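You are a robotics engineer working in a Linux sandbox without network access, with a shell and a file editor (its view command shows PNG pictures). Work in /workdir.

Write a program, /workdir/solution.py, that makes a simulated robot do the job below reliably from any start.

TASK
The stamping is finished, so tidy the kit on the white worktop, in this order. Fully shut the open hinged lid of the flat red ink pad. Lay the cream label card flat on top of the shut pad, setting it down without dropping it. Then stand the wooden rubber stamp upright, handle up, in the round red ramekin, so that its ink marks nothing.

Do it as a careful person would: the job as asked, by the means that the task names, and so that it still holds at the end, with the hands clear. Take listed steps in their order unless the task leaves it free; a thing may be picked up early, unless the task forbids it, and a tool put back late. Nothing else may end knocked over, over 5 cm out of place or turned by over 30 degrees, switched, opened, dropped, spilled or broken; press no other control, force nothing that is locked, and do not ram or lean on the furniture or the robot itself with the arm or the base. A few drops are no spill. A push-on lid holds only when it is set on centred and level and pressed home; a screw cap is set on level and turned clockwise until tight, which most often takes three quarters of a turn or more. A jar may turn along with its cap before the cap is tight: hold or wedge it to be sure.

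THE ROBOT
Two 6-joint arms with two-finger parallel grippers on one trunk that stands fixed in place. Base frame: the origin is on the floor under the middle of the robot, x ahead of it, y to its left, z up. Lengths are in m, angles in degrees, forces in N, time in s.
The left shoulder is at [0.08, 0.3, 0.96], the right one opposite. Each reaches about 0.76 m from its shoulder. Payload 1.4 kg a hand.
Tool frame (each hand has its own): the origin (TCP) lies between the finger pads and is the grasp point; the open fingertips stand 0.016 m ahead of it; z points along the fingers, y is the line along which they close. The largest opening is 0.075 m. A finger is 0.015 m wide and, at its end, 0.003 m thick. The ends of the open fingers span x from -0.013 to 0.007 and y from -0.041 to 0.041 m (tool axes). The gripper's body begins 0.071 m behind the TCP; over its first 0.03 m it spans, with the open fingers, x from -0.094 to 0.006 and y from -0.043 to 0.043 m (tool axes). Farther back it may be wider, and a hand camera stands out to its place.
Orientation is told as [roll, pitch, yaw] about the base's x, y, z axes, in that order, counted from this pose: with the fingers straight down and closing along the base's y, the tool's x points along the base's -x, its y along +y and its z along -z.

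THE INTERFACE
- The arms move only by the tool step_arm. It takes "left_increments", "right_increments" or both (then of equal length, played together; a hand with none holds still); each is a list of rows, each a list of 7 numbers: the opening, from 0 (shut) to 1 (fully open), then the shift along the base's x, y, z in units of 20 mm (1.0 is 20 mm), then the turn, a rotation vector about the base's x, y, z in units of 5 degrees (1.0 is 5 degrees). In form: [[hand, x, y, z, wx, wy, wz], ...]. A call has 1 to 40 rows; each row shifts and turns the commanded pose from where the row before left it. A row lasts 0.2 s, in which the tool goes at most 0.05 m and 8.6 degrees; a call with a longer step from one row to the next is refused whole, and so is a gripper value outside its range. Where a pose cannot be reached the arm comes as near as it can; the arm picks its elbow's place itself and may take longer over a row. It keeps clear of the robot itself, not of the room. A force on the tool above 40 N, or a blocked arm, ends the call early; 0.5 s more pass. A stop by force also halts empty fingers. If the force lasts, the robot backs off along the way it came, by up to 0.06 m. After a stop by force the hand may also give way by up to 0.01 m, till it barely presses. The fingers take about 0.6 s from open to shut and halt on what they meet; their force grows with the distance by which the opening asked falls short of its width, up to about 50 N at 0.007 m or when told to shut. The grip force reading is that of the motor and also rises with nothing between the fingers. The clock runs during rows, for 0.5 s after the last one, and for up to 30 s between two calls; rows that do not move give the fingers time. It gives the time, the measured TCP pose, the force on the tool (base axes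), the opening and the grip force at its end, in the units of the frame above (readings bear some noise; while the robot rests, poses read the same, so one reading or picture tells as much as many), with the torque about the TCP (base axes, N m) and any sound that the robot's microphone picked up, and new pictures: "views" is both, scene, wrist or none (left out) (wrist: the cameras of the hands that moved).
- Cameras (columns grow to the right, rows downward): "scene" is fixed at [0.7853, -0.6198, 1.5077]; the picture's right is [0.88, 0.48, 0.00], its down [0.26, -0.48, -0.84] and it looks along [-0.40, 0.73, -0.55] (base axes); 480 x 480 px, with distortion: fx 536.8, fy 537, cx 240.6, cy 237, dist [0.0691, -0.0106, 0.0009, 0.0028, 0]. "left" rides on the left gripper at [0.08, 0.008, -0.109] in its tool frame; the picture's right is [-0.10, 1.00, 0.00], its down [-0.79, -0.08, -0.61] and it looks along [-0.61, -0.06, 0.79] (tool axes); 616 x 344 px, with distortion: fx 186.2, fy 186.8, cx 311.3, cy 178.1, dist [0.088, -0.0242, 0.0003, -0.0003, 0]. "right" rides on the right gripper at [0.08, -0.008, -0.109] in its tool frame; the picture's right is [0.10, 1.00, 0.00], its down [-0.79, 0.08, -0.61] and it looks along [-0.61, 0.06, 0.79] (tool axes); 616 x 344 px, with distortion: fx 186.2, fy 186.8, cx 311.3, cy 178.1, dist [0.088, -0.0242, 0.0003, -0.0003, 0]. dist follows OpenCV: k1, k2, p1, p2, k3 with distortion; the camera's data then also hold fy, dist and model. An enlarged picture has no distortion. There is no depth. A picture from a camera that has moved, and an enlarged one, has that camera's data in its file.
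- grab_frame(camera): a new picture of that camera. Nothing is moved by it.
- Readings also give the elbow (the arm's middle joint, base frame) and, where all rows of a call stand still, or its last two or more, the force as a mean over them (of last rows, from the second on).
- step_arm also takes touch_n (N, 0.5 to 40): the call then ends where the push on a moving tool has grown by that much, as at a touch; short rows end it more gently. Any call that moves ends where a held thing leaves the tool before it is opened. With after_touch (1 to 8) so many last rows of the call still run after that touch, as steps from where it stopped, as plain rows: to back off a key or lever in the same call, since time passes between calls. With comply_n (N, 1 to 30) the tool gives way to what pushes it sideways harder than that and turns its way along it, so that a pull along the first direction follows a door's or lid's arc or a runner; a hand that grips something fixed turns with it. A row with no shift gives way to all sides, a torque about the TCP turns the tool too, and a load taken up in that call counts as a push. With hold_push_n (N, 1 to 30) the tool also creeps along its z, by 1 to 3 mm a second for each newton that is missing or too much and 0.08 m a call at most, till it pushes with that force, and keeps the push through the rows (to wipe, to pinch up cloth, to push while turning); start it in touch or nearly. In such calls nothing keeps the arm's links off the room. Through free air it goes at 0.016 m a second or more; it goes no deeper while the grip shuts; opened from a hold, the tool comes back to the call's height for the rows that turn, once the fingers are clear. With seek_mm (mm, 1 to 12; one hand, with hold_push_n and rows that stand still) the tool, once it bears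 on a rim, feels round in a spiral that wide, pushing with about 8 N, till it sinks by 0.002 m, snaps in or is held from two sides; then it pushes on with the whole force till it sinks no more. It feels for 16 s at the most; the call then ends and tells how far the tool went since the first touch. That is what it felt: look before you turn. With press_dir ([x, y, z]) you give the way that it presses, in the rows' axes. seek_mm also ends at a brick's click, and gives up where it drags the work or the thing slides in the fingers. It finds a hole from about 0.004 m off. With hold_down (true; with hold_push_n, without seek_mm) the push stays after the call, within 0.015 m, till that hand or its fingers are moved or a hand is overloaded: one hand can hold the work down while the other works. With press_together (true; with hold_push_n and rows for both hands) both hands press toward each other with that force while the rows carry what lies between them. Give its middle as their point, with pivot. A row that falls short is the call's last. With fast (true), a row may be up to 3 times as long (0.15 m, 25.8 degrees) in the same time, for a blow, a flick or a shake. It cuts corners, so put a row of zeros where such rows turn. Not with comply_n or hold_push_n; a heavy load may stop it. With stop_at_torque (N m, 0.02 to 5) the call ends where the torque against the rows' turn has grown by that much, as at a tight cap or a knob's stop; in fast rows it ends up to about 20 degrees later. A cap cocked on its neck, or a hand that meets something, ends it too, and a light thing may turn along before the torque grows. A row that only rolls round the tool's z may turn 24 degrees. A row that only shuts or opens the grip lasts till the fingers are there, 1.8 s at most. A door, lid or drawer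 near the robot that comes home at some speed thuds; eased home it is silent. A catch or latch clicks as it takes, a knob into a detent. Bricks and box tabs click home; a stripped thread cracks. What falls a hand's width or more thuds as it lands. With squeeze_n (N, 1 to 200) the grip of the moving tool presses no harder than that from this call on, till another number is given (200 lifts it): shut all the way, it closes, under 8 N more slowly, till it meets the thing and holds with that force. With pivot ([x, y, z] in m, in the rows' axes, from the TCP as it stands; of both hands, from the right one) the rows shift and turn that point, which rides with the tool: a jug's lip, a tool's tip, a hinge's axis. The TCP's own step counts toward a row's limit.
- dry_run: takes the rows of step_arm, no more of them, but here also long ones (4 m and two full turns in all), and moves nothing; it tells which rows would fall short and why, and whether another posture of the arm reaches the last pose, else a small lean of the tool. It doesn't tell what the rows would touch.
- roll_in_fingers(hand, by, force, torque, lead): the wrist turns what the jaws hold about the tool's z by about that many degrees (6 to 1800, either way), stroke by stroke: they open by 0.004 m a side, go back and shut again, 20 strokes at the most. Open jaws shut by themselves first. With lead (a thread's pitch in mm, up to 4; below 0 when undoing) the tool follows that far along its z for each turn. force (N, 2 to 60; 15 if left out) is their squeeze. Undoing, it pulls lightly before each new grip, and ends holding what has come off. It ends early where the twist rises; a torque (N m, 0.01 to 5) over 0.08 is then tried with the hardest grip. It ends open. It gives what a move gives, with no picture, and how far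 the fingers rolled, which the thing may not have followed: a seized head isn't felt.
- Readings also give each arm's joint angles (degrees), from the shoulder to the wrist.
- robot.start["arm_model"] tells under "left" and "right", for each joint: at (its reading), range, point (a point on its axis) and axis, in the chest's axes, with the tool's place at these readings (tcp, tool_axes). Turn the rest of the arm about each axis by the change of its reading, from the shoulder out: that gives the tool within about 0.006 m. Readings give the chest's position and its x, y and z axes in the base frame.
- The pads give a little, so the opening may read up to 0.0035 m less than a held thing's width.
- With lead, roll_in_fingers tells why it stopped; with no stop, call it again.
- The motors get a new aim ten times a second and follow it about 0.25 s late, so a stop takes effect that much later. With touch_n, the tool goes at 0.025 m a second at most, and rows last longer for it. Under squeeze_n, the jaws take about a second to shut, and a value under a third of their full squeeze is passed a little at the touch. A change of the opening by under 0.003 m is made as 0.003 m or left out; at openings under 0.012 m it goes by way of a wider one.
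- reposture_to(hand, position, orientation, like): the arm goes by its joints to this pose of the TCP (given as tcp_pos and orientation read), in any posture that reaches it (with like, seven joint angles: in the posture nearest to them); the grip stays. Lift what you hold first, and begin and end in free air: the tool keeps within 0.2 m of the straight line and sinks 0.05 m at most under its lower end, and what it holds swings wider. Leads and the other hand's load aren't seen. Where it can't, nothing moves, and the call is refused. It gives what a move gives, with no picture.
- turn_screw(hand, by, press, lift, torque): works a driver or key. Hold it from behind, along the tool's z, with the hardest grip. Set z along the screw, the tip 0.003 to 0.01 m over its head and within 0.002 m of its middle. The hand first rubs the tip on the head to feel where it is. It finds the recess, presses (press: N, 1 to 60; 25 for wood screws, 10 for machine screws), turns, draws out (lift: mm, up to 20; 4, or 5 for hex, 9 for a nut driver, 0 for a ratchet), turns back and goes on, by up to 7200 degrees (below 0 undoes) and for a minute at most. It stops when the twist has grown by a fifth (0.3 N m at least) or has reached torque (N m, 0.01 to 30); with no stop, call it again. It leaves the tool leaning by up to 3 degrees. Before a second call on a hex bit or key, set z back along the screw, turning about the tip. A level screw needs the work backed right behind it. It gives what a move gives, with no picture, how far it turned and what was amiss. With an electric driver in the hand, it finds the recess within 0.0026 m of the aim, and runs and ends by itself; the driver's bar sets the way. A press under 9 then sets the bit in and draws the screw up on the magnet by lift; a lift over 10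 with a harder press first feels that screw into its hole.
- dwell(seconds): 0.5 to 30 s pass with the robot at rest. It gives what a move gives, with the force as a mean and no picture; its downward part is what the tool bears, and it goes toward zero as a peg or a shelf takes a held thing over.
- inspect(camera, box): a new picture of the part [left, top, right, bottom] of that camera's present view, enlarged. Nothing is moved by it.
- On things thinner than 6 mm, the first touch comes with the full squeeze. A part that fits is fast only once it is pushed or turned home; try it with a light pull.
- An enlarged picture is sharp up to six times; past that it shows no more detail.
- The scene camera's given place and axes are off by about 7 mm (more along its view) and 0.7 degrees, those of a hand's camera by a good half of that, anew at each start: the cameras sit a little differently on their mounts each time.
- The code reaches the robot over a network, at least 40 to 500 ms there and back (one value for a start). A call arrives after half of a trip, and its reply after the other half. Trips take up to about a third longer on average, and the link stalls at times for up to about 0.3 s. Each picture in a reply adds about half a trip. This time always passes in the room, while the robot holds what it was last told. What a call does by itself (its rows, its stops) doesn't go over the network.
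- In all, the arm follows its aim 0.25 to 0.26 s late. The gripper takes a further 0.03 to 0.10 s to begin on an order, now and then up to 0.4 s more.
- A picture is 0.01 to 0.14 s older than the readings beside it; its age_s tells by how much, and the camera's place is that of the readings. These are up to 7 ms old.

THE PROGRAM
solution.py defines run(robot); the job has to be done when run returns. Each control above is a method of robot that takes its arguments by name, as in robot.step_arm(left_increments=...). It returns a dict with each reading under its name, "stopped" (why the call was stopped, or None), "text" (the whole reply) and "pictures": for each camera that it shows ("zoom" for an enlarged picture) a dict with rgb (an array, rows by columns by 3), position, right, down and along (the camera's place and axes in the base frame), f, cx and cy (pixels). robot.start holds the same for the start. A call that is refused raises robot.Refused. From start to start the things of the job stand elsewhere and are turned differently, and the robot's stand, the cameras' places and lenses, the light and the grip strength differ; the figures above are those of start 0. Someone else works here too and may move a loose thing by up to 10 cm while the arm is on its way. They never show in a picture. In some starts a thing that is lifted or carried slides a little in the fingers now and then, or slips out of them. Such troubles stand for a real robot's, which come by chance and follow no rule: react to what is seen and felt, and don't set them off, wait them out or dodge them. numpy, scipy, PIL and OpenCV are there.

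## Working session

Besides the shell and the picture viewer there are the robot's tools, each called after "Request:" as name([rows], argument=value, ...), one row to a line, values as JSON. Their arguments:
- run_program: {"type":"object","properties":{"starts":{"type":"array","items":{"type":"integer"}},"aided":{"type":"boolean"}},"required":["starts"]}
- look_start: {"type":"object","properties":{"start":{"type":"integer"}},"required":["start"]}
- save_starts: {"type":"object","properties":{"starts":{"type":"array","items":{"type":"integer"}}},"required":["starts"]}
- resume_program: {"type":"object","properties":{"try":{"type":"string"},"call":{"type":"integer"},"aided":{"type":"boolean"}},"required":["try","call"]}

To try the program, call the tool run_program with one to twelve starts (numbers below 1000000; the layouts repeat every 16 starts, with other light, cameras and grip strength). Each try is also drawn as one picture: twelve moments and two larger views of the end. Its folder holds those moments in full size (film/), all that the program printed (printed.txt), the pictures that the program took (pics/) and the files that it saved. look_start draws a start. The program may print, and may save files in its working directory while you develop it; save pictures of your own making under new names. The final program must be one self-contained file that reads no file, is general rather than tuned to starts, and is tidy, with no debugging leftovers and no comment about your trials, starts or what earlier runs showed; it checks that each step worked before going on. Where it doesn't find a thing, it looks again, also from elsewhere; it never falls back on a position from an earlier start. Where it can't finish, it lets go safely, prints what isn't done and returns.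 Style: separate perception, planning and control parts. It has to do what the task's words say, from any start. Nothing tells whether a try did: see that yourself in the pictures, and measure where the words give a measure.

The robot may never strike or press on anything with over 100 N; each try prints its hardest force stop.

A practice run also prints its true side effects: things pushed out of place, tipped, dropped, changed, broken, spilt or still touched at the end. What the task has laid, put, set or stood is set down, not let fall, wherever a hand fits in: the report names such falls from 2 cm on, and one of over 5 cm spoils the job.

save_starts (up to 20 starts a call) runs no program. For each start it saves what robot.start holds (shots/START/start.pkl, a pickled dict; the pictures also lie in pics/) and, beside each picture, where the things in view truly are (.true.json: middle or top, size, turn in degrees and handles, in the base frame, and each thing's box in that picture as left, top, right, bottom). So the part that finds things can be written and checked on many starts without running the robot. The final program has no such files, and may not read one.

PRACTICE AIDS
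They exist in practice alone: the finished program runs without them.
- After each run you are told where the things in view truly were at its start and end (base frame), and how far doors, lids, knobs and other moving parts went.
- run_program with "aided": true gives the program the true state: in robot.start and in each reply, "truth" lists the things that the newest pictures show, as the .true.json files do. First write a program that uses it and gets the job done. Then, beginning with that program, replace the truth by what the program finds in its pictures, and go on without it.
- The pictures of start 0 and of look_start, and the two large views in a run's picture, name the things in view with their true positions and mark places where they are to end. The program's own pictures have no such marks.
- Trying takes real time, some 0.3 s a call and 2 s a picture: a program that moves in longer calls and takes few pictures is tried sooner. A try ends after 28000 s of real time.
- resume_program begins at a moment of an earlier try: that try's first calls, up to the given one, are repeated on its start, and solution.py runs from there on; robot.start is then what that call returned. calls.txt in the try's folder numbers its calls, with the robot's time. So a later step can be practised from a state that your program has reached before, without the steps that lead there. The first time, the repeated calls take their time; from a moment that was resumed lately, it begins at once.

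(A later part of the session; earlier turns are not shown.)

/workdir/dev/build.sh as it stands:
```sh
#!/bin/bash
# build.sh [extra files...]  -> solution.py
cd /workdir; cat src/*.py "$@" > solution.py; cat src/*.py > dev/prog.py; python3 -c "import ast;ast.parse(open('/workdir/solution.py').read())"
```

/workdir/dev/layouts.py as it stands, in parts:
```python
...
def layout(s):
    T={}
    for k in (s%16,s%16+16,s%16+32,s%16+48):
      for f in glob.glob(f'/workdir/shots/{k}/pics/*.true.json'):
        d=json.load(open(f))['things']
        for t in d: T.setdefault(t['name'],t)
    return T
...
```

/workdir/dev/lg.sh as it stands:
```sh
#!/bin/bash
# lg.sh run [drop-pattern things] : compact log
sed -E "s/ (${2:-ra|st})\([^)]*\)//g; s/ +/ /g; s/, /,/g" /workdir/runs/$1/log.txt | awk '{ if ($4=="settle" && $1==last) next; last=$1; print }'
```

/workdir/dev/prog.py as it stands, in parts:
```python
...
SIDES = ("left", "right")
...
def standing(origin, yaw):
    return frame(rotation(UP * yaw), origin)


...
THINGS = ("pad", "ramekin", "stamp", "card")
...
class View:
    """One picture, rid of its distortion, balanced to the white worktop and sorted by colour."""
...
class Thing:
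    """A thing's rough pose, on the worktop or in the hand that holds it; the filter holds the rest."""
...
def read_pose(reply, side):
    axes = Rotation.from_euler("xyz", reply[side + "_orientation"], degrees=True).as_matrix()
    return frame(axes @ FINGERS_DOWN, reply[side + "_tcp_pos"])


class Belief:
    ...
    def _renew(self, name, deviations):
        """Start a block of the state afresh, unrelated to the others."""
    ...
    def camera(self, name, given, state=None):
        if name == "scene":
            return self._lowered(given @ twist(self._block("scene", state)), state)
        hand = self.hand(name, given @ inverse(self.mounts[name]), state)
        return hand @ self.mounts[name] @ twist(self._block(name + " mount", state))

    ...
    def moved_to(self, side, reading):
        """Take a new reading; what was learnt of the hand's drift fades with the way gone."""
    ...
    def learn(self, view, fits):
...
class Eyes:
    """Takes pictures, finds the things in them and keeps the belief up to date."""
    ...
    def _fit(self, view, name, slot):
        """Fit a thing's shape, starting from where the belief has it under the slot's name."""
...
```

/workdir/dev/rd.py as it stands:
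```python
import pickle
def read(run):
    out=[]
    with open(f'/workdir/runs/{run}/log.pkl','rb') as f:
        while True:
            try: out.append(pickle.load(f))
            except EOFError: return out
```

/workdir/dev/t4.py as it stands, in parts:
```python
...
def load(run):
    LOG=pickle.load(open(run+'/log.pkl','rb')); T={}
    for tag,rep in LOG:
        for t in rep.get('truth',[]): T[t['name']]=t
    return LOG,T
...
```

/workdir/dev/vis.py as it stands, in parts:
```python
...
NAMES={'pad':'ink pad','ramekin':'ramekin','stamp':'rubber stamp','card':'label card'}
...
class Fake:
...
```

View /workdir/runs/009_start5/film.png

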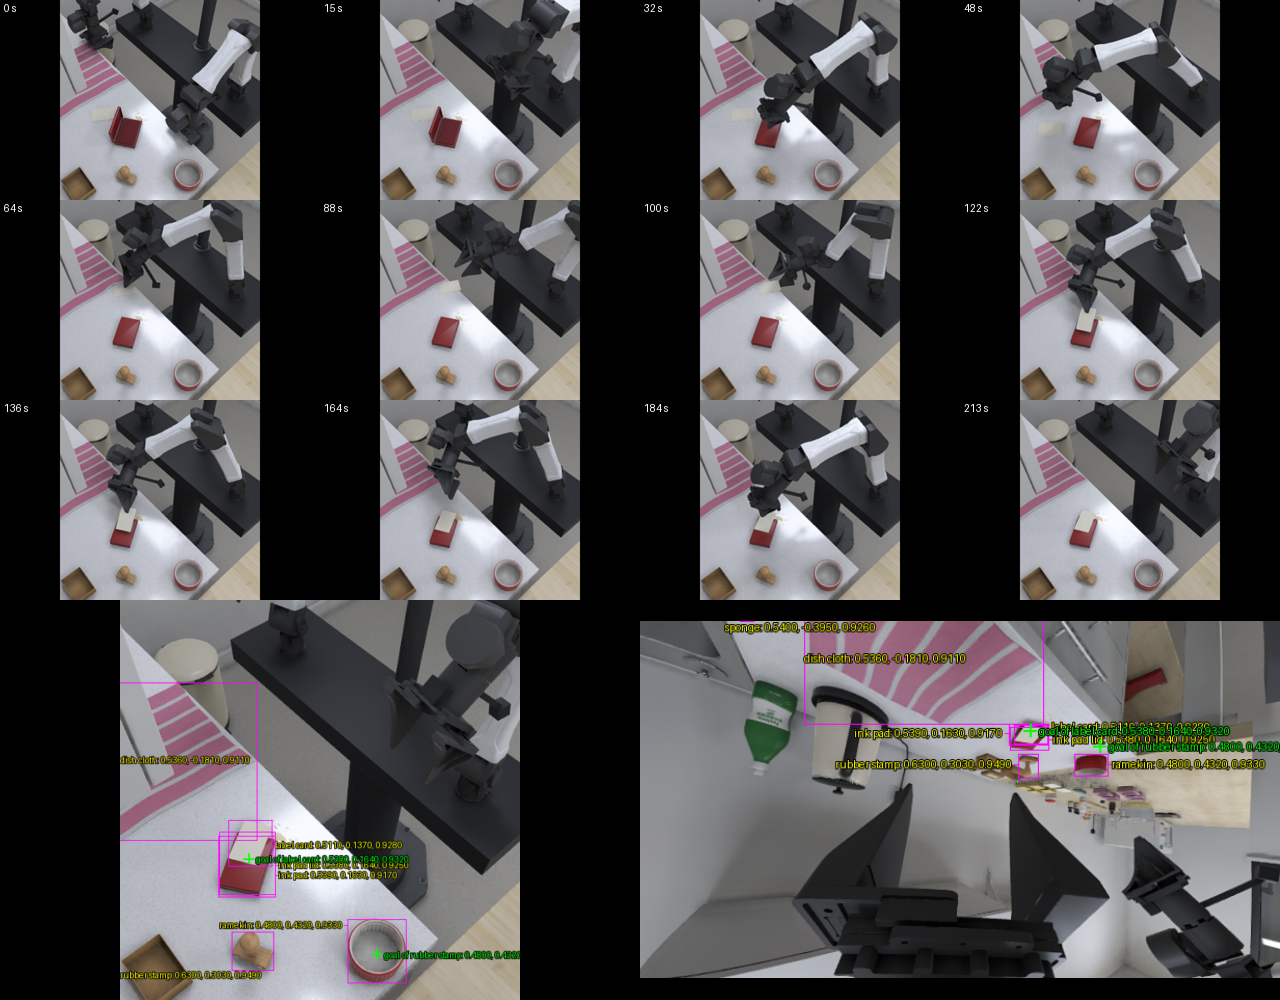

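```bash
cd /workdir && dev/lg.sh 009_start5 | cut -c1-210 | head -120; ls runs/010_start2; python3 dev/p1.py | tail -16
```

```text
 1 2s l glide tip[281,300,89] err[-1.2,-0.3,-0.6] w75.1 T pa(526,176,0,y-142,t0) ca(553,48,0,y146,t0) lid92.2
 2 4s r glide tip[283,-298,89] err[0.7,-0.2,0.1] w75.1 T pa(526,176,0,y-142,t0) ca(553,48,0,y146,t0) lid92.2
 3 6s l travel tip[319,309,259] err[-1.9,0.6,0.5] w75.1 T pa(526,176,0,y-142,t0) ca(553,48,0,y146,t0) lid92.2
 4 9s r travel tip[309,-195,262] err[-1.3,-1.0,2.8] w75.1 T pa(526,176,0,y-142,t0) ca(553,48,0,y146,t0) lid92.2
 v005 sc saw p-sce want prsce moved E pa(521,170,-0,y-142,t0) ca(550,41,0,y146,t0) lid92.1 e375
 v006 le saw prsc- want prsce moved s E pa(536,175,0,y-142,t0) ca(565,46,-0,y146,t0) lid92.6 e391
 v007 ri saw prsc- want prsce moved s E pa(532,177,0,y-142,t0) ca(559,48,-0,y146,t0) lid91.9 e385
 8 15s l travel tip[349,267,195] err[0.2,-1.2,-2.0] w75.1 T pa(526,176,0,y-142,t0) ca(553,48,0,y146,t0) lid92.2
 v009 le saw prsc- want prsce moved s E pa(532,179,0,y-142,t0) ca(560,49,-0,y146,t0) lid92.4 e386
 10 19s l travel tip[470,135,176] err[0.0,-0.2,-1.9] w75.1 T pa(526,176,0,y-142,t0) ca(553,48,0,y146,t0) lid92.2
 v011 le saw p--ce want prsce moved s E pa(529,177,0,y-142,t0) ca(557,49,-0,y146,t0) lid92.1 e382
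== tip_lid 11
 12 24s l travel tip[555,121,130] err[-0.1,-0.7,0.6] w0.0 T pa(526,176,0,y-142,t0) ca(553,48,0,y146,t0) lid92.2
 v013 sc saw p-sce want p moved E pa(528,177,0,y-142,t0) ca(556,49,-0,y146,t0) lid91.9 e381
 14 26s l glide tip[575,116,88] err[-0.2,-1.0,1.0] w0.0 T pa(526,176,0,y-142,t0) ca(553,48,0,y146,t0) lid92.2
 15 32s l glide tip[522,185,47] err[-0.7,0.1,-2.9] w0.0 T pa(526,176,0,y-142,t0) ca(553,48,0,y146,t0) lid3.6
 16 33s l glide tip[522,184,76] err[-0.2,-0.4,-3.3] w0.0 T pa(526,176,0,y-142,t0) ca(553,48,0,y146,t0) lid3.6
 v017 le saw p-sc- want p moved E pa(530,179,-0,y-143,t0) ca(556,46,0,y146,t0) lid3.2 e381
== press_lid 17
 18 35s l travel tip[519,192,74] err[-0.3,-1.5,1.6] w0.0 T pa(526,176,0,y-142,t0) ca(553,48,0,y146,t0) lid3.6
 v019 le saw p-sc- want p moved E pa(530,178,-0,y-143,t0) ca(555,46,0,y146,t0) lid3.2 e380
 20 37s l glide tip[518,193,29] err[-0.4,-0.4,2.2] w0.0 T pa(527,176,0,y-143,t0) ca(553,48,0,y146,t0) lid3.6
 21 38s l glide tip[521,192,28] err[2.4,-1.2,7.9] w0.0 T pa(530,175,0,y-143,t0) ca(553,48,0,y146,t0) lid3.2
 !! 22 click None
 22 40s l press tip[521,193,24] err[2.2,-0.8,4.1] w0.0 T pa(531,175,0,y-143,t0) ca(553,48,0,y146,t0) lid-0.0
 23 42s l glide tip[520,193,70] err[-0.3,-0.0,-4.2] w0.0 T pa(531,175,0,y-143,t0) ca(553,48,0,y146,t0) lid-0.0
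 v024 le saw p-sc- want p moved E pa(534,176,-0,y-143,t0) ca(555,46,0,y146,t0) lid-0.2 e379
== drag_card 24
 25 45s l travel tip[562,45,50] err[-0.4,-0.3,-0.3] w0.0 T pa(531,174,0,y-143,t0) ca(624,72,0,y144,t0) lid0.0
 v026 le saw ---c- want c moved c E pa(534,176,-0,y-143,t0) ca(624,68,0,y143,t0) lid-0.2 e379
 v028 le saw ---c- want c moved E pa(534,176,-0,y-143,t0) ca(623,68,0,y143,t0) lid-0.2 e379
 29 52s l travel tip[629,68,50] err[-1.8,-0.4,0.4] w0.0 T pa(531,174,0,y-143,t0) ca(624,72,0,y144,t0) lid-0.0
 v030 le saw ---c- want c moved E pa(533,176,-0,y-143,t0) ca(623,70,0,y144,t0) lid-0.2 e379
 31 54s l glide tip[632,71,9] err[1.6,0.7,-1.3] w0.0 T pa(532,173,0,y-143,t0) ca(626,72,0,y144,t0) lid-0.0
 32 56s l glide tip[636,69,8] err[4.6,-0.7,6.1] w0.0 T pa(532,173,0,y-143,t0) ca(629,70,0,y144,t0) lid-0.0
 33 57s l press tip[635,69,6] err[3.7,-1.0,4.2] w0.0 T pa(532,173,0,y-143,t0) ca(629,70,0,y144,t0) lid-0.0
 36 66s l slide tip[401,-6,10] err[10.3,3.4,8.0] w0.0 T pa(533,172,0,y-143,t0) ca(415,6,0,y150,t0) lid0.0
 37 69s l glide tip[403,-5,58] err[1.6,1.4,-1.7] w0.0 T pa(533,172,0,y-143,t0) ca(415,7,0,y151,t0) lid0.0
 v038 le saw ---c- want c moved E pa(533,176,-0,y-143,t0) ca(413,2,0,y151,t0) lid-0.2 e379
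== drag_card 38
 39 72s l travel tip[422,3,49] err[0.9,0.2,-1.1] w0.0 T pa(533,171,0,y-143,t0) ca(415,7,0,y151,t0) lid0.0
 v040 le saw p--c- want c moved E pa(531,176,-1,y-143,t0) ca(412,5,0,y151,t0) lid-0.5 e377
 41 75s l glide tip[420,6,10] err[-0.2,0.3,-0.6] w0.0 T pa(533,171,0,y-143,t0) ca(415,7,0,y151,t0) lid-0.0
 42 76s l glide tip[424,3,9] err[2.8,-2.6,6.7] w0.0 T pa(533,171,0,y-143,t0) ca(417,6,0,y151,t0) lid0.0
 43 77s l press tip[423,3,8] err[2.3,-2.6,5.8] w0.0 T pa(533,171,0,y-143,t0) ca(417,6,0,y151,t0) lid0.0
 46 81s l slide tip[399,2,9] err[12.0,-2.4,6.8] w0.0 T pa(534,170,0,y-143,t0) ca(397,8,0,y154,t0) lid0.0
 47 84s l glide tip[399,4,56] err[0.6,1.4,-3.2] w0.0 T pa(534,170,0,y-143,t0) ca(397,9,0,y154,t0) lid0.0
 v048 le saw p--c- want c moved E pa(531,176,-1,y-142,t0) ca(392,8,0,y155,t0) lid-0.6 e376
== carry_card 48
 49 88s l travel tip[351,29,90] err[0.3,-0.9,-2.8] w62.1 T pa(534,169,0,y-143,t0) ca(397,9,0,y154,t0) lid0.0
 v050 le saw ---c- want c moved E pa(530,176,-1,y-142,t0) ca(391,8,0,y155,t0) lid-0.6 e375
 51 91s l glide tip[356,29,21] err[1.1,0.2,-3.4] w62.1 T pa(535,169,0,y-143,t0) ca(397,9,0,y154,t0) lid0.0
 52 92s l glide tip[370,20,24] err[0.8,-0.9,-0.5] w62.1 T pa(535,169,0,y-143,t0) ca(397,9,0,y154,t0) lid0.0
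 53 94s l glide tip[375,18,24] err[-1.4,1.2,-0.6] w62.1 T pa(535,169,0,y-143,t0) ca(397,9,0,y154,t0) lid-0.0
 58 100s l settle tip[376,17,24] err[-0.9,0.5,-0.6] w62.1 T pa(535,168,0,y-143,t0) ca(397,9,0,y154,t0) lid0.0
 59 103s l grip tip[369,20,5] err[-8.4,3.8,-17.3] w8.1 T pa(536,168,0,y-143,t0) ca(396,8,0,y155,t3) lid0.0
 60 105s l glide tip[398,3,62] err[4.2,-2.7,2.0] w0.9 T pa(536,168,0,y-143,t0) ca(425,-8,34,y154,t20) lid0.0
 61 108s l glide tip[484,144,59] err[5.4,-1.9,-0.7] w0.9 T pa(536,167,0,y-143,t0) ca(512,158,30,y-146,t22) lid-0.0
 v062 le saw p-sc- want p moved p E pa(539,172,-1,y-145,t0) ca(506,157,47,y-146,t21) lid-1.8 e374
 v064 le saw p-s-- want p moved E pa(540,173,-1,y-145,t0) ca(507,158,47,y-146,t21) lid-1.8 e375
 v065 sc saw p--ce want c moved p E pa(530,162,-1,y-143,t0) ca(508,157,47,y-146,t21) lid-7.2 e375
 v066 ri saw ----- want c moved p E pa(530,162,-1,y-143,t0) ca(508,157,47,y-146,t21) lid-7.2 e375
 67 115s l glide tip[486,131,57] err[6.1,-0.5,-1.8] w0.9 T pa(536,166,0,y-143,t0) ca(511,148,29,y-144,t22) lid0.0
 v068 le saw --sc- want p moved E pa(531,162,-1,y-143,t0) ca(507,146,46,y-144,t22) lid-7.2 e375
 v069 sc saw p-sc- want p moved p E pa(531,160,-1,y-143,t0) ca(508,146,46,y-144,t22) lid-8.8 e375
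 v071 le saw --sc- want p moved E pa(531,160,-1,y-143,t0) ca(508,146,46,y-145,t22) lid-8.9 e375
 v072 sc saw p-sc- want p moved p E pa(531,159,-1,y-143,t0) ca(508,146,46,y-145,t22) lid-9.5 e376
 v074 le saw --sc- want p moved E pa(531,159,-1,y-143,t0) ca(508,146,46,y-145,t22) lid-9.5 e376
 v075 sc saw p-sc- want p moved p E pa(531,159,-1,y-144,t1) ca(508,145,46,y-145,t22) lid-9.4 e376
 v077 le saw --sc- want p moved E pa(531,159,-1,y-144,t1) ca(508,145,47,y-145,t22) lid-9.4 e376
 v078 sc saw p-sc- want p moved p E pa(532,158,-1,y-144,t1) ca(508,145,47,y-145,t22) lid-9.3 e376
 v080 le saw --sc- want p moved E pa(532,158,-1,y-144,t1) ca(508,145,47,y-145,t22) lid-9.3 e376
 v081 sc saw p-sc- want p moved p E pa(532,158,-1,y-144,t1) ca(509,145,47,y-145,t22) lid-9.4 e376
 v083 le saw --s-- want p moved E pa(532,158,-1,y-144,t1) ca(509,145,47,y-145,t22) lid-9.4 e376
 v084 sc saw p-sc- want p moved p E pa(533,157,-1,y-144,t1) ca(509,145,47,y-145,t22) lid-9.5 e376
 v086 le saw --sc- want p moved E pa(533,157,-1,y-144,t1) ca(509,145,47,y-145,t22) lid-9.5 e376
 v087 sc saw p-sc- want p moved p E pa(533,157,-1,y-144,t1) ca(509,144,47,y-145,t22) lid-9.3 e377
 v089 le saw --sc- want p moved E pa(533,157,-1,y-144,t1) ca(509,145,47,y-145,t22) lid-9.3 e377
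 v090 sc saw p-sc- want p moved E pa(533,157,-1,y-144,t1) ca(509,144,47,y-145,t22) lid-9.2 e377
 v091 sc saw p--ce want c moved E pa(533,157,-1,y-144,t1) ca(509,144,47,y-145,t22) lid-9.3 e377
 v092 ri saw ----- want c moved E pa(533,157,-1,y-144,t1) ca(509,144,47,y-145,t22) lid-9.3 e377
 93 144s l glide tip[492,125,52] err[6.8,0.7,-0.1] w0.9 T pa(538,164,0,y-143,t0) ca(512,142,25,y-145,t22) lid-0.0
 97 149s l settle tip[485,125,54] err[0.6,-0.4,1.3] w0.9 T pa(539,163,0,y-143,t0) ca(506,141,27,y-144,t21) lid0.0
 98 150s l glide tip[485,125,50] err[-0.3,0.3,5.3] w0.9 T pa(539,163,0,y-143,t0) ca(506,141,24,y-145,t20) lid-0.0
 99 151s l settle tip[486,125,45] err[0.5,-0.1,0.2] w0.9 T pa(539,163,0,y-143,t0) ca(506,141,19,y-145,t21) lid0.0
 100 154s l lower_from_pinch tip[492,130,44] err[-2.0,0.1,-1.1] w60.0 T pa(539,163,0,y-143,t0) ca(509,141,18,y-146,t1) lid0.0
 101 158s l glide tip[462,112,110] err[0.9,-0.4,-3.7] w60.0 T pa(539,163,0,y-143,t0) ca(509,140,18,y-147,t0) lid0.0
 v102 le saw ---c- want cp moved E pa(533,157,-1,y-144,t1) ca(506,138,20,y-147,t0) lid-9.3 e377
 v103 sc saw p--ce want cp moved p E pa(534,156,-1,y-144,t1) ca(508,138,20,y-147,t0) lid-9.4 e377
 v105 le saw p--c- want cp moved p E pa(557,167,-2,y-145,t1) ca(508,137,20,y-147,t0) lid-7.3 e377
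 v107 le saw p-sc- want cp moved p E pa(552,162,-2,y-144,t1) ca(509,137,20,y-147,t0) lid-7.2 e378
 v109 le saw --sc- want cp moved E pa(552,163,-2,y-144,t1) ca(509,137,20,y-147,t0) lid-7.2 e378
 v110 sc saw p--ce want cp moved p E pa(539,159,-2,y-144,t1) ca(509,137,20,y-147,t0) lid-9.2 e378
 v112 le saw ---c- want cp moved E pa(539,159,-2,y-144,t1) ca(509,137,20,y-147,t0) lid-9.2 e378
 v113 sc saw p--ce want cp moved p E pa(535,156,-1,y-144,t1) ca(509,137,20,y-147,t0) lid-8.7 e378
 v115 le saw --sc- want cp moved E pa(534,156,-1,y-144,t1) ca(509,137,20,y-147,t0) lid-8.7 e378
 v116 sc saw p--ce want cp moved E pa(535,156,-1,y-144,t1) ca(510,136,20,y-147,t0) lid-8.7 e378
== drag_card 116
 117 179s l travel tip[518,141,69] err[2.0,-1.8,-1.8] w0.0 T pa(539,163,0,y-143,t0) ca(511,137,18,y-147,t0) lid0.0
 v118 le saw p-sc- want cp moved p E pa(540,161,-1,y-143,t1) ca(509,136,20,y-147,t0) lid-7.4 e377
 v120 le saw --sc- want cp moved E pa(540,161,-1,y-143,t1) ca(509,136,20,y-147,t0) lid-7.4 e377
 v121 sc saw p--c- want cp moved p E pa(534,156,-1,y-144,t1) ca(509,136,20,y-147,t0) lid-8.7 e377
 v123 le saw p-sc- want cp moved p E pa(539,161,-1,y-143,t1) ca(509,136,20,y-147,t0) lid-7.4 e377
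 v125 le saw p-sc- want cp moved p E pa(542,164,-1,y-143,t2) ca(509,136,20,y-147,t0) lid-7.5 e377
 v127 le saw --sc- want cp moved E pa(542,164,-1,y-143,t2) ca(509,135,20,y-147,t0) lid-7.5 e377
 v128 sc saw p--c- want cp moved p E pa(534,156,-1,y-144,t2) ca(509,135,20,y-147,t0) lid-8.7 e377
 v130 le saw p-sc- want cp moved p E pa(538,161,-0,y-143,t2) ca(508,136,19,y-147,t0) lid-7.5 e376
 v132 le saw p-sc- want cp moved p E pa(541,165,-0,y-143,t2) ca(508,136,19,y-147,t0) lid-7.6 e376
 v134 le saw --sc- want cp moved E pa(541,164,-0,y-143,t2) ca(508,135,19,y-147,t0) lid-7.6 e376
 v135 sc saw p--c- want cp moved p E pa(534,157,-0,y-144,t2) ca(509,135,19,y-147,t1) lid-8.8 e376
 v137 le saw p-sc- want cp moved p E pa(537,162,0,y-143,t2) ca(508,136,19,y-147,t1) lid-7.5 e376
 v139 le saw p-sc- want cp moved p E pa(540,165,0,y-143,t2) ca(508,136,19,y-147,t1) lid-7.7 e376
 141 213s l travel tip[319,309,259] err[-1.8,0.2,0.1] w74.8 T pa(539,163,0,y-143,t0) ca(511,137,18,y-147,t0) lid0.0
calls.txt
film
film.png
log.pkl
log.txt
pics
printed.txt
solution.py
v005.jpg
v006.jpg
v007.jpg
v009.jpg
v011.jpg
v015.jpg
v023.jpg
v031.jpg
v045.jpg
v053.jpg
v055.jpg
v058.jpg
v062.jpg
v067.jpg
 0 lid l az-19 l55 r0 | press l az-18 l50 r-60 | route [[-34, 0]] l az-34 l40 r0 | l az-15 l70 r-90 > l az10 l70 r-90 h0.065 d20 s13 ask-7 | l az-7 l55 r0 > l az-1 l55 r0 1.9s
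 1 lid l az-24 l45 r0 | press l az-23 l50 r-60 | route [[-107, 0]] l az-27 l40 r0 | l az0 l70 r-90 > l az-30 l70 r-90 h0.065 d20 s11 ask16 | l az-4 l45 r0 > l az6 l45 r0 1.9s
 2 lid l az-23 l45 r0 | press l az-21 l40 r0 | route [[0, -30], [-117, -30]] l az-39 l40 r0 | r az0 l70 r90 > r az20 l70 r90 h0.065 d13 s12 ask-4 | l az10 l45 r0 > l az-1 l45 r0 2.4s
 3 lid l az-23 l45 r0 | press l az-22 l40 r0 | route [[-151, 0]] r az32 l40 r0 | r az0 l70 r90 > r az10 l70 r90 h0.065 d13 s11 ask-0 | l az8 l45 r0 > l az3 l45 r0 2.3s
 4 lid l az-26 l55 r0 | press l az-26 l50 r-60 | route [[-58, 0]] l az-42 l40 r0 | l az-30 l70 r-90 > l az20 l70 r-90 h0.065 d20 s17 ask-35 | l az13 l45 r0 > l az5 l45 r0 1.9s
 5 lid l az-15 l45 r0 | press l az-13 l40 r0 | route [[-163, 0]] l az-31 l40 r0 | r az0 l70 r90 > r az60 l70 r90 h0.065 d20 s20 ask-14 | l az0 l55 r0 > l az17 l55 r0 1.9s
 6 lid l az-19 l55 r60 | press l az-19 l40 r0 | route [[-154, 0]] r az32 l40 r0 | l az15 l70 r-90 > l az-10 l70 r-90 h0.065 d13 s10 ask1 | l az-2 l55 r0 > l az-2 l55 r0 1.7s
 7 lid l az-29 l55 r0 | press l az-31 l40 r0 | route [[-40, 0]] l az-33 l40 r0 | r az30 l70 r90 > r az-20 l70 r90 h0.065 d20 s21 ask34 | l az4 l45 r0 > l az2 l45 r0 2.2s
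 8 lid l az4 l45 r0 | press l az2 l40 r0 | route [[-121, 0]] l az-29 l40 r0 | l az0 l70 r-90 > l az60 l70 r-90 h0.065 d14 s9 ask-2 | l az32 l45 r0 > l az24 l45 r0 1.7s
 9 lid l az4 l45 r0 | press l az7 l40 r0 | route [[-148, 0]] l az-39 l40 r0 | l az0 l70 r-90 > l az-10 l70 r-90 h0.065 d20 s20 ask36 | l az-18 l45 r0 > l az1 l45 r0 2.0s
10 lid l az-16 l45 r-60 | press l az-18 l40 r-60 | route [[-47, 0]] l az-34 l40 r0 | l az15 l70 r-90 > l az0 l70 r-90 h0.065 d20 s20 ask29 | l az-17 l45 r0 > l az12 l45 r0 1.9s
11 lid l az-27 l45 r0 | press l az-27 l40 r0 | route [[-161, 0]] r az32 l40 r0 | r az0 l70 r90 > r az60 l70 r90 h0.065 d20 s21 ask-42 | l az-4 l55 r0 > l az-3 l55 r0 2.1s
12 lid r az26 l55 r0 | press r az27 l40 r-60 | route [[-61, 0]] l az-41 l40 r0 | l az-30 l70 r-90 > l az10 l70 r-90 h0.065 d20 s18 ask-52 | l az7 l55 r0 > l az-9 l55 r0 1.9s
13 lid l az-15 l45 r0 | press l az-18 l40 r0 | route [[-185, -15]] l az-30 l30 r0 | r az0 l70 r90 > r az60 l70 r90 h0.065 d17 s7 ask4 | l az13 l45 r0 > l az3 l45 r0 1.8s
14 lid l az-23 l55 r0 | press l az-21 l40 r-60 | route [[-151, 0]] r az32 l40 r0 | l az0 l70 r-90 > l az-20 l70 r-90 h0.065 d20 s18 ask24 | l az1 l45 r0 > l az-8 l45 r0 1.8s
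15 lid l az-19 l45 r0 | press l az-19 l40 r0 | route [[-71, 0]] l az-44 l40 r0 | l az0 l70 r-90 > l az-30 l70 r-90 h0.065 d13 s10 ask-0 | l az6 l55 r0 > l az-1 l55 r0 1.9s
```

```bash
cd /workdir && cat dev/sheet.py && python3 dev/sheet.py pics/a.png 2 1 runs/010_start2/v015.jpg runs/010_start2/v031.jpg runs/010_start2/v053.jpg runs/010_start2/v067.jpg && python3 -c "
import cv2;print(cv2.imread('/workdir/pics/a.png').shape)"; dev/lg.sh 010_start2 'pa|ca' | cut -c1-200 | tail -42
```

```text
import sys,cv2,numpy as np
def sheet(files,out,cols=2,scale=1.0):
    ims=[cv2.imread(f) if isinstance(f,str) else f for f in files]
    if scale!=1: ims=[cv2.resize(i,None,fx=scale,fy=scale,interpolation=cv2.INTER_CUBIC if scale>1 else cv2.INTER_AREA) for i in ims]
    h=max(i.shape[0] for i in ims); w=max(i.shape[1] for i in ims)
    rows=(len(ims)+cols-1)//cols
    S=np.zeros((rows*h,cols*w,3),np.uint8)
    for k,i in enumerate(ims):
        S[k//cols*h:k//cols*h+i.shape[0],k%cols*w:k%cols*w+i.shape[1]]=i
        if isinstance(files[k],str): cv2.putText(S,files[k].split('/')[-1][:-4],(k%cols*w+4,k//cols*h+14),0,0.5,(0,255,0),1)
    cv2.imwrite(out,S)
if __name__=='__main__':
    sheet(sys.argv[4:],sys.argv[1],int(sys.argv[2]),float(sys.argv[3]))
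(692, 1232, 3)
 4 10s r travel tip[310,-195,259] err[-0.4,-0.4,-0.4] w74.9 T ra(566,290,0,y-158,t0) st(444,368,0,y-107,t0) lid92.2
 v005 sc saw prs-e want prsce moved E ra(576,289,0,y-3,t0) st(455,367,-0,y75,t0) lid92.6 e334
 v006 le saw prs-- want prsce moved E ra(568,288,0,y-4,t0) st(445,368,-0,y74,t0) lid92.3 e326
 v007 ri saw prs-- want prsce moved E ra(571,291,0,y-4,t0) st(448,371,-0,y74,t0) lid92.7 e329
 8 16s l travel tip[350,268,195] err[1.7,-0.3,-2.0] w74.9 T ra(566,290,0,y-158,t0) st(444,368,0,y-107,t0) lid92.2
 v009 le saw prs-- want prsce moved E ra(570,292,0,y-3,t0) st(446,372,-0,y73,t0) lid92.8 e328
 10 21s l travel tip[470,136,176] err[-0.2,0.5,-2.1] w74.9 T ra(566,290,0,y-158,t0) st(444,368,0,y-107,t0) lid92.2
 v011 le saw p--ce want prsce moved E ra(572,293,0,y-3,t0) st(449,373,-0,y73,t0) lid92.5 e330
== carry_stamp 13
 14 26s l travel tip[414,365,95] err[-0.6,-1.6,-1.2] w74.9 T ra(566,290,0,y-158,t0) st(444,368,0,y-107,t0) lid92.2
 v015 le saw -rs-- want s moved E ra(569,292,0,y-3,t0) st(446,371,-0,y73,t0) lid92.4 e329
 16 28s l glide tip[448,372,58] err[-0.8,0.5,-1.4] w74.9 T ra(566,290,0,y-158,t0) st(444,368,0,y-107,t0) lid92.2
 22 34s l settle tip[447,371,58] err[-0.9,-0.5,-0.9] w74.9 T ra(566,290,0,y-158,t0) st(444,368,0,y-107,t0) lid92.2
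 v023 le saw -rs-- want s moved E ra(571,292,0,y-3,t0) st(448,372,-0,y73,t0) lid92.4 e330
 24 35s l glide tip[458,374,54] err[-0.7,0.4,3.0] w74.9 T ra(566,290,0,y-158,t0) st(444,368,0,y-107,t0) lid92.2
 30 41s l settle tip[459,374,52] err[-0.1,0.2,1.3] w74.9 T ra(566,290,0,y-158,t0) st(444,368,0,y-107,t0) lid92.2
 v031 le saw -rs-- want s moved E ra(570,293,1,y-3,t0) st(447,372,-1,y73,t0) lid92.5 e330
 32 42s l glide tip[457,374,52] err[-1.8,0.0,0.9] w74.9 T ra(566,290,0,y-158,t0) st(444,368,0,y-107,t0) lid92.2
 34 44s l settle tip[458,374,50] err[-0.2,0.2,-0.4] w74.9 T ra(566,290,0,y-158,t0) st(444,368,0,y-107,t0) lid92.2
 35 46s l grip tip[458,374,50] err[-0.0,0.2,-0.3] w39.9 T ra(566,290,0,y-158,t0) st(444,368,0,y-107,t0) lid92.2
 36 48s l grip tip[458,375,50] err[0.1,0.3,-0.2] w29.7 T ra(566,290,0,y-158,t0) st(444,368,0,y-107,t0) lid92.2
 37 50s l glide tip[458,376,115] err[-0.4,1.0,-2.8] w29.7 T ra(566,290,0,y-158,t0) st(443,369,64,y-107,t1) lid92.2
 38 54s l glide tip[581,295,121] err[-0.5,1.0,-2.7] w29.7 T ra(566,290,0,y-158,t0) st(567,291,71,y-117,t0) lid92.2
 44 60s l settle tip[582,294,127] err[0.4,0.0,3.0] w29.7 T ra(566,290,0,y-158,t0) st(568,288,76,y-118,t0) lid92.2
 v045 sc saw -rs-- want r moved E ra(569,292,0,y-2,t0) st(572,295,73,y62,t4) lid92.4 e330
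 46 61s l glide tip[582,291,111] err[-0.5,0.2,3.6] w29.7 T ra(566,290,0,y-158,t0) st(567,287,61,y-117,t3) lid92.2
 52 67s l settle tip[583,290,108] err[0.3,-0.7,0.4] w29.7 T ra(566,290,0,y-158,t0) st(568,286,58,y-118,t3) lid92.2
 v053 le saw -r--- want r moved E ra(569,292,0,y-2,t0) st(570,290,56,y62,t0) lid92.3 e330
 54 68s l glide tip[586,288,100] err[0.8,-0.3,-0.5] w29.7 T ra(566,290,0,y-158,t0) st(568,286,51,y-117,t3) lid92.2
 v055 le saw -r--- want r moved E ra(569,292,0,y-2,t0) st(570,291,50,y62,t0) lid92.3 e330
 56 69s l glide tip[587,288,76] err[1.1,-0.3,-4.1] w29.7 T ra(566,290,0,y-158,t0) st(568,287,27,y-117,t4) lid92.2
 57 70s l settle tip[586,288,80] err[0.3,-1.0,-0.9] w29.7 T ra(566,290,0,y-158,t0) st(567,286,30,y-118,t3) lid92.2
 v058 le saw -rs-- want r moved s E ra(569,292,0,y-3,t0) st(575,288,27,y64,t3) lid92.3 e330
 59 72s l glide tip[579,292,69] err[2.2,0.2,2.2] w29.7 T ra(565,290,0,y-158,t0) st(561,290,20,y-118,t1) lid92.2
 61 74s l settle tip[576,292,67] err[-0.7,0.1,0.2] w29.7 T ra(563,288,0,y-158,t0) st(558,290,18,y-118,t1) lid92.2
 v062 le saw -rs-- want r moved E ra(569,292,1,y-3,t0) st(570,293,15,y64,t0) lid92.3 e331
 63 76s l glide tip[578,292,60] err[-0.2,0.4,2.1] w29.7 T ra(562,288,0,y-158,t0) st(557,290,11,y-118,t1) lid92.2
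 64 76s l settle tip[577,292,58] err[-1.1,0.4,-0.1] w29.7 T ra(562,287,0,y-158,t0) st(556,291,10,y-118,t1) lid92.2
 65 79s l grip tip[577,291,59] err[-1.1,-0.6,0.2] w54.8 T ra(562,287,0,y-158,t0) st(556,290,8,y-118,t0) lid92.2
 66 81s l glide tip[534,292,114] err[-0.9,-0.5,-2.5] w54.8 T ra(562,287,0,y-158,t0) st(556,290,8,y-118,t0) lid92.2
 v067 le saw -rs-- want sr moved E ra(569,292,0,y-2,t0) st(565,294,5,y62,t0) lid92.2 e330
 68 84s l travel tip[318,309,263] err[-0.2,-0.4,3.1] w74.6 T ra(562,287,0,y-158,t0) st(556,290,8,y-118,t0) lid92.2
```

View /workdir/pics/a.png

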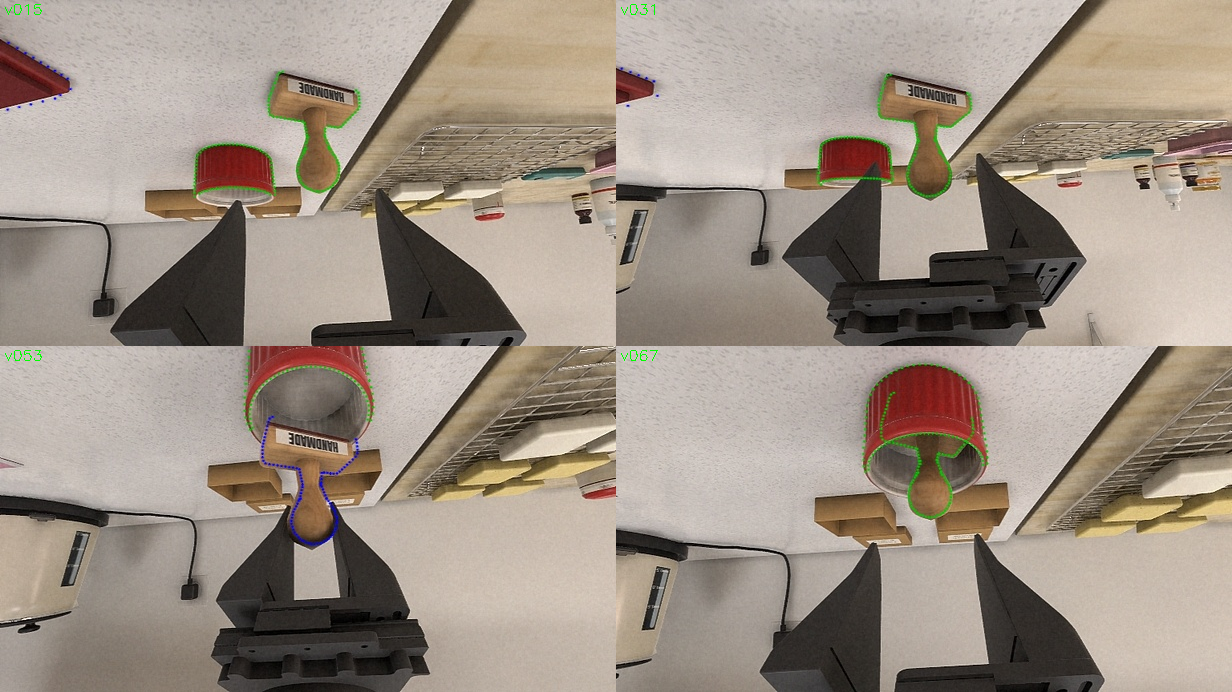

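```bash
cd /workdir && cat > dev/data.py <<'EOF'
# collect (View, camera guess, truth) items
from vis import *
from rd import read
def true_poses(T):
    o={}
    for n,m in NAMES.items():
        if m in T and T[m]['tilt']==0:
            t=T[m]; o[n]=standing((*t['centre'][:2],t['foot_top_z'][0]-0.91),t['yaw'])
    return o
def pin(b,P,lid):
    for n in list(b.things):
        if n in THINGS: del b.things[n]
    for n,p in P.items():
        b.things[n]=Thing(p,lid if n=='pad' else 0); b._renew(n,[.05,.05,.4,.4,.4,.2,.2])
def study_pinned(eyes,v,P,lid):
    b=eyes.belief
    for k in range(3):
        pin(b,P,lid); fits={}
        for n in P:
            f=eyes._fit(v,n,n)
            if f and f.agreement>0.6 and f.coverage>0.3: fits[n]=f
        if k==0 and not fits: return None
        save=b.state.copy(),b.covariance.copy()
        b.learn(v,fits)
        if k<2: b.covariance=save[1]
    return b.camera(v.camera,v.given),set(fits)
def collect():
    items=[]
    for s in (1,6,11,13):
        L=pickle.load(open(f'/workdir/runs/006_start{s}/log.pkl','rb')); T=layout(s); P=true_poses(T)
        eyes=Eyes(Fake(L[0][1])); b=eyes.belief
        for i,(tag,rep) in enumerate(L[1:],1):
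            cam='scene' if tag.startswith('zoom') else tag; pic=rep['pictures']['zoom' if tag.startswith('zoom') else tag]
            if cam!='scene': b.moved_to(cam,read_pose(rep,cam))
            r=study_pinned(eyes,View(cam,pic),P,92.2)
            if r: items.append(dict(tag=f'006_{s}_{i}',cam=cam,pic=pic,camera=r[0],seen=r[1],P=P,lid=92.2))
    import glob,os
    for run in sorted(os.path.basename(r) for r in glob.glob('/workdir/runs/0*') if os.path.basename(r)>='009'):
        L=read(run); eyes=Eyes(Fake(L[0][2])); b=eyes.belief; T={t['name']:t for t in L[0][2].get('truth',[])}; n=0
        if not T: continue
        for k,kw,rep in L[1:]:
            if k=='before': continue
            n+=1
            for t in rep.get('truth',[]): T[t['name']]=t
            if k=='step_arm':
                for side in SIDES: b.moved_to(side,read_pose(rep,side))
            elif k in('grab_frame','inspect'):
                cam=kw['camera']; pic=list(rep['pictures'].values())[0]; P=true_poses(T); lid=T['ink pad lid']['now']
                if 'card' in P and P['card'][2,3]>0.005 or 'card' not in P: P.pop('pad',None)
                if 'stamp' in P and P['stamp'][2,3]>0.002: P.pop('stamp')
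                r=study_pinned(eyes,View(cam,pic),P,lid)
                if r: items.append(dict(tag=f'{run}_{n}',cam=cam,pic=pic,camera=r[0],seen=r[1],P=P,lid=lid))
    for s in range(56):
        st=pickle.load(open(f'/workdir/shots/{s}/start.pkl','rb')); P=true_poses(layout(s)); eyes=Eyes(Fake(st))
        r=study_pinned(eyes,View('scene',st['pictures']['scene']),P,92.2)
        if r: items.append(dict(tag=f'shot{s}',cam='scene',pic=st['pictures']['scene'],camera=r[0],seen=r[1],P=P,lid=92.2))
    return items
if __name__=='__main__':
    items=collect(); pickle.dump(items,open('/workdir/dev/items.pkl','wb'))
    from collections import Counter
    print(len(items),Counter((i['cam']=='scene',len(i['seen'])) for i in items))
EOF
dev/build.sh dev/hook.py; time python3 dev/data.py
```

```text
423 Counter({(False, 3): 98, (False, 4): 78, (False, 1): 73, (True, 4): 60, (False, 2): 54, (True, 1): 52, (True, 3): 5, (True, 2): 3})
real	2m25.576s
user	2m21.824s
sys	0m3.680s
```

```bash
cd /workdir && python3 - <<'EOF'
import sys; sys.path.insert(0,'dev')
from rd import read
import cv2,numpy as np
L=[e for e in read('010_start2') if e[0]!='before']
a=L[31][2]['pictures']['zoom']['rgb'][::-1,::-1,::-1]; b=L[67][2]['pictures']['zoom']['rgb'][::-1,::-1,::-1]
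L8=[e for e in read('010_start8') if e[0]=='inspect']
print(len(L8))
H,W=a.shape[:2]
A=cv2.resize(a[H-210:H-60,W-370:W-190],None,fx=3.3,fy=3.3,interpolation=cv2.INTER_CUBIC)
B=cv2.resize(b[H-160:H-10,W-400:W-220],None,fx=3.3,fy=3.3,interpolation=cv2.INTER_CUBIC)
cv2.imwrite('pics/a.png',np.hstack([A,B]))
EOF
```

```text
11
```

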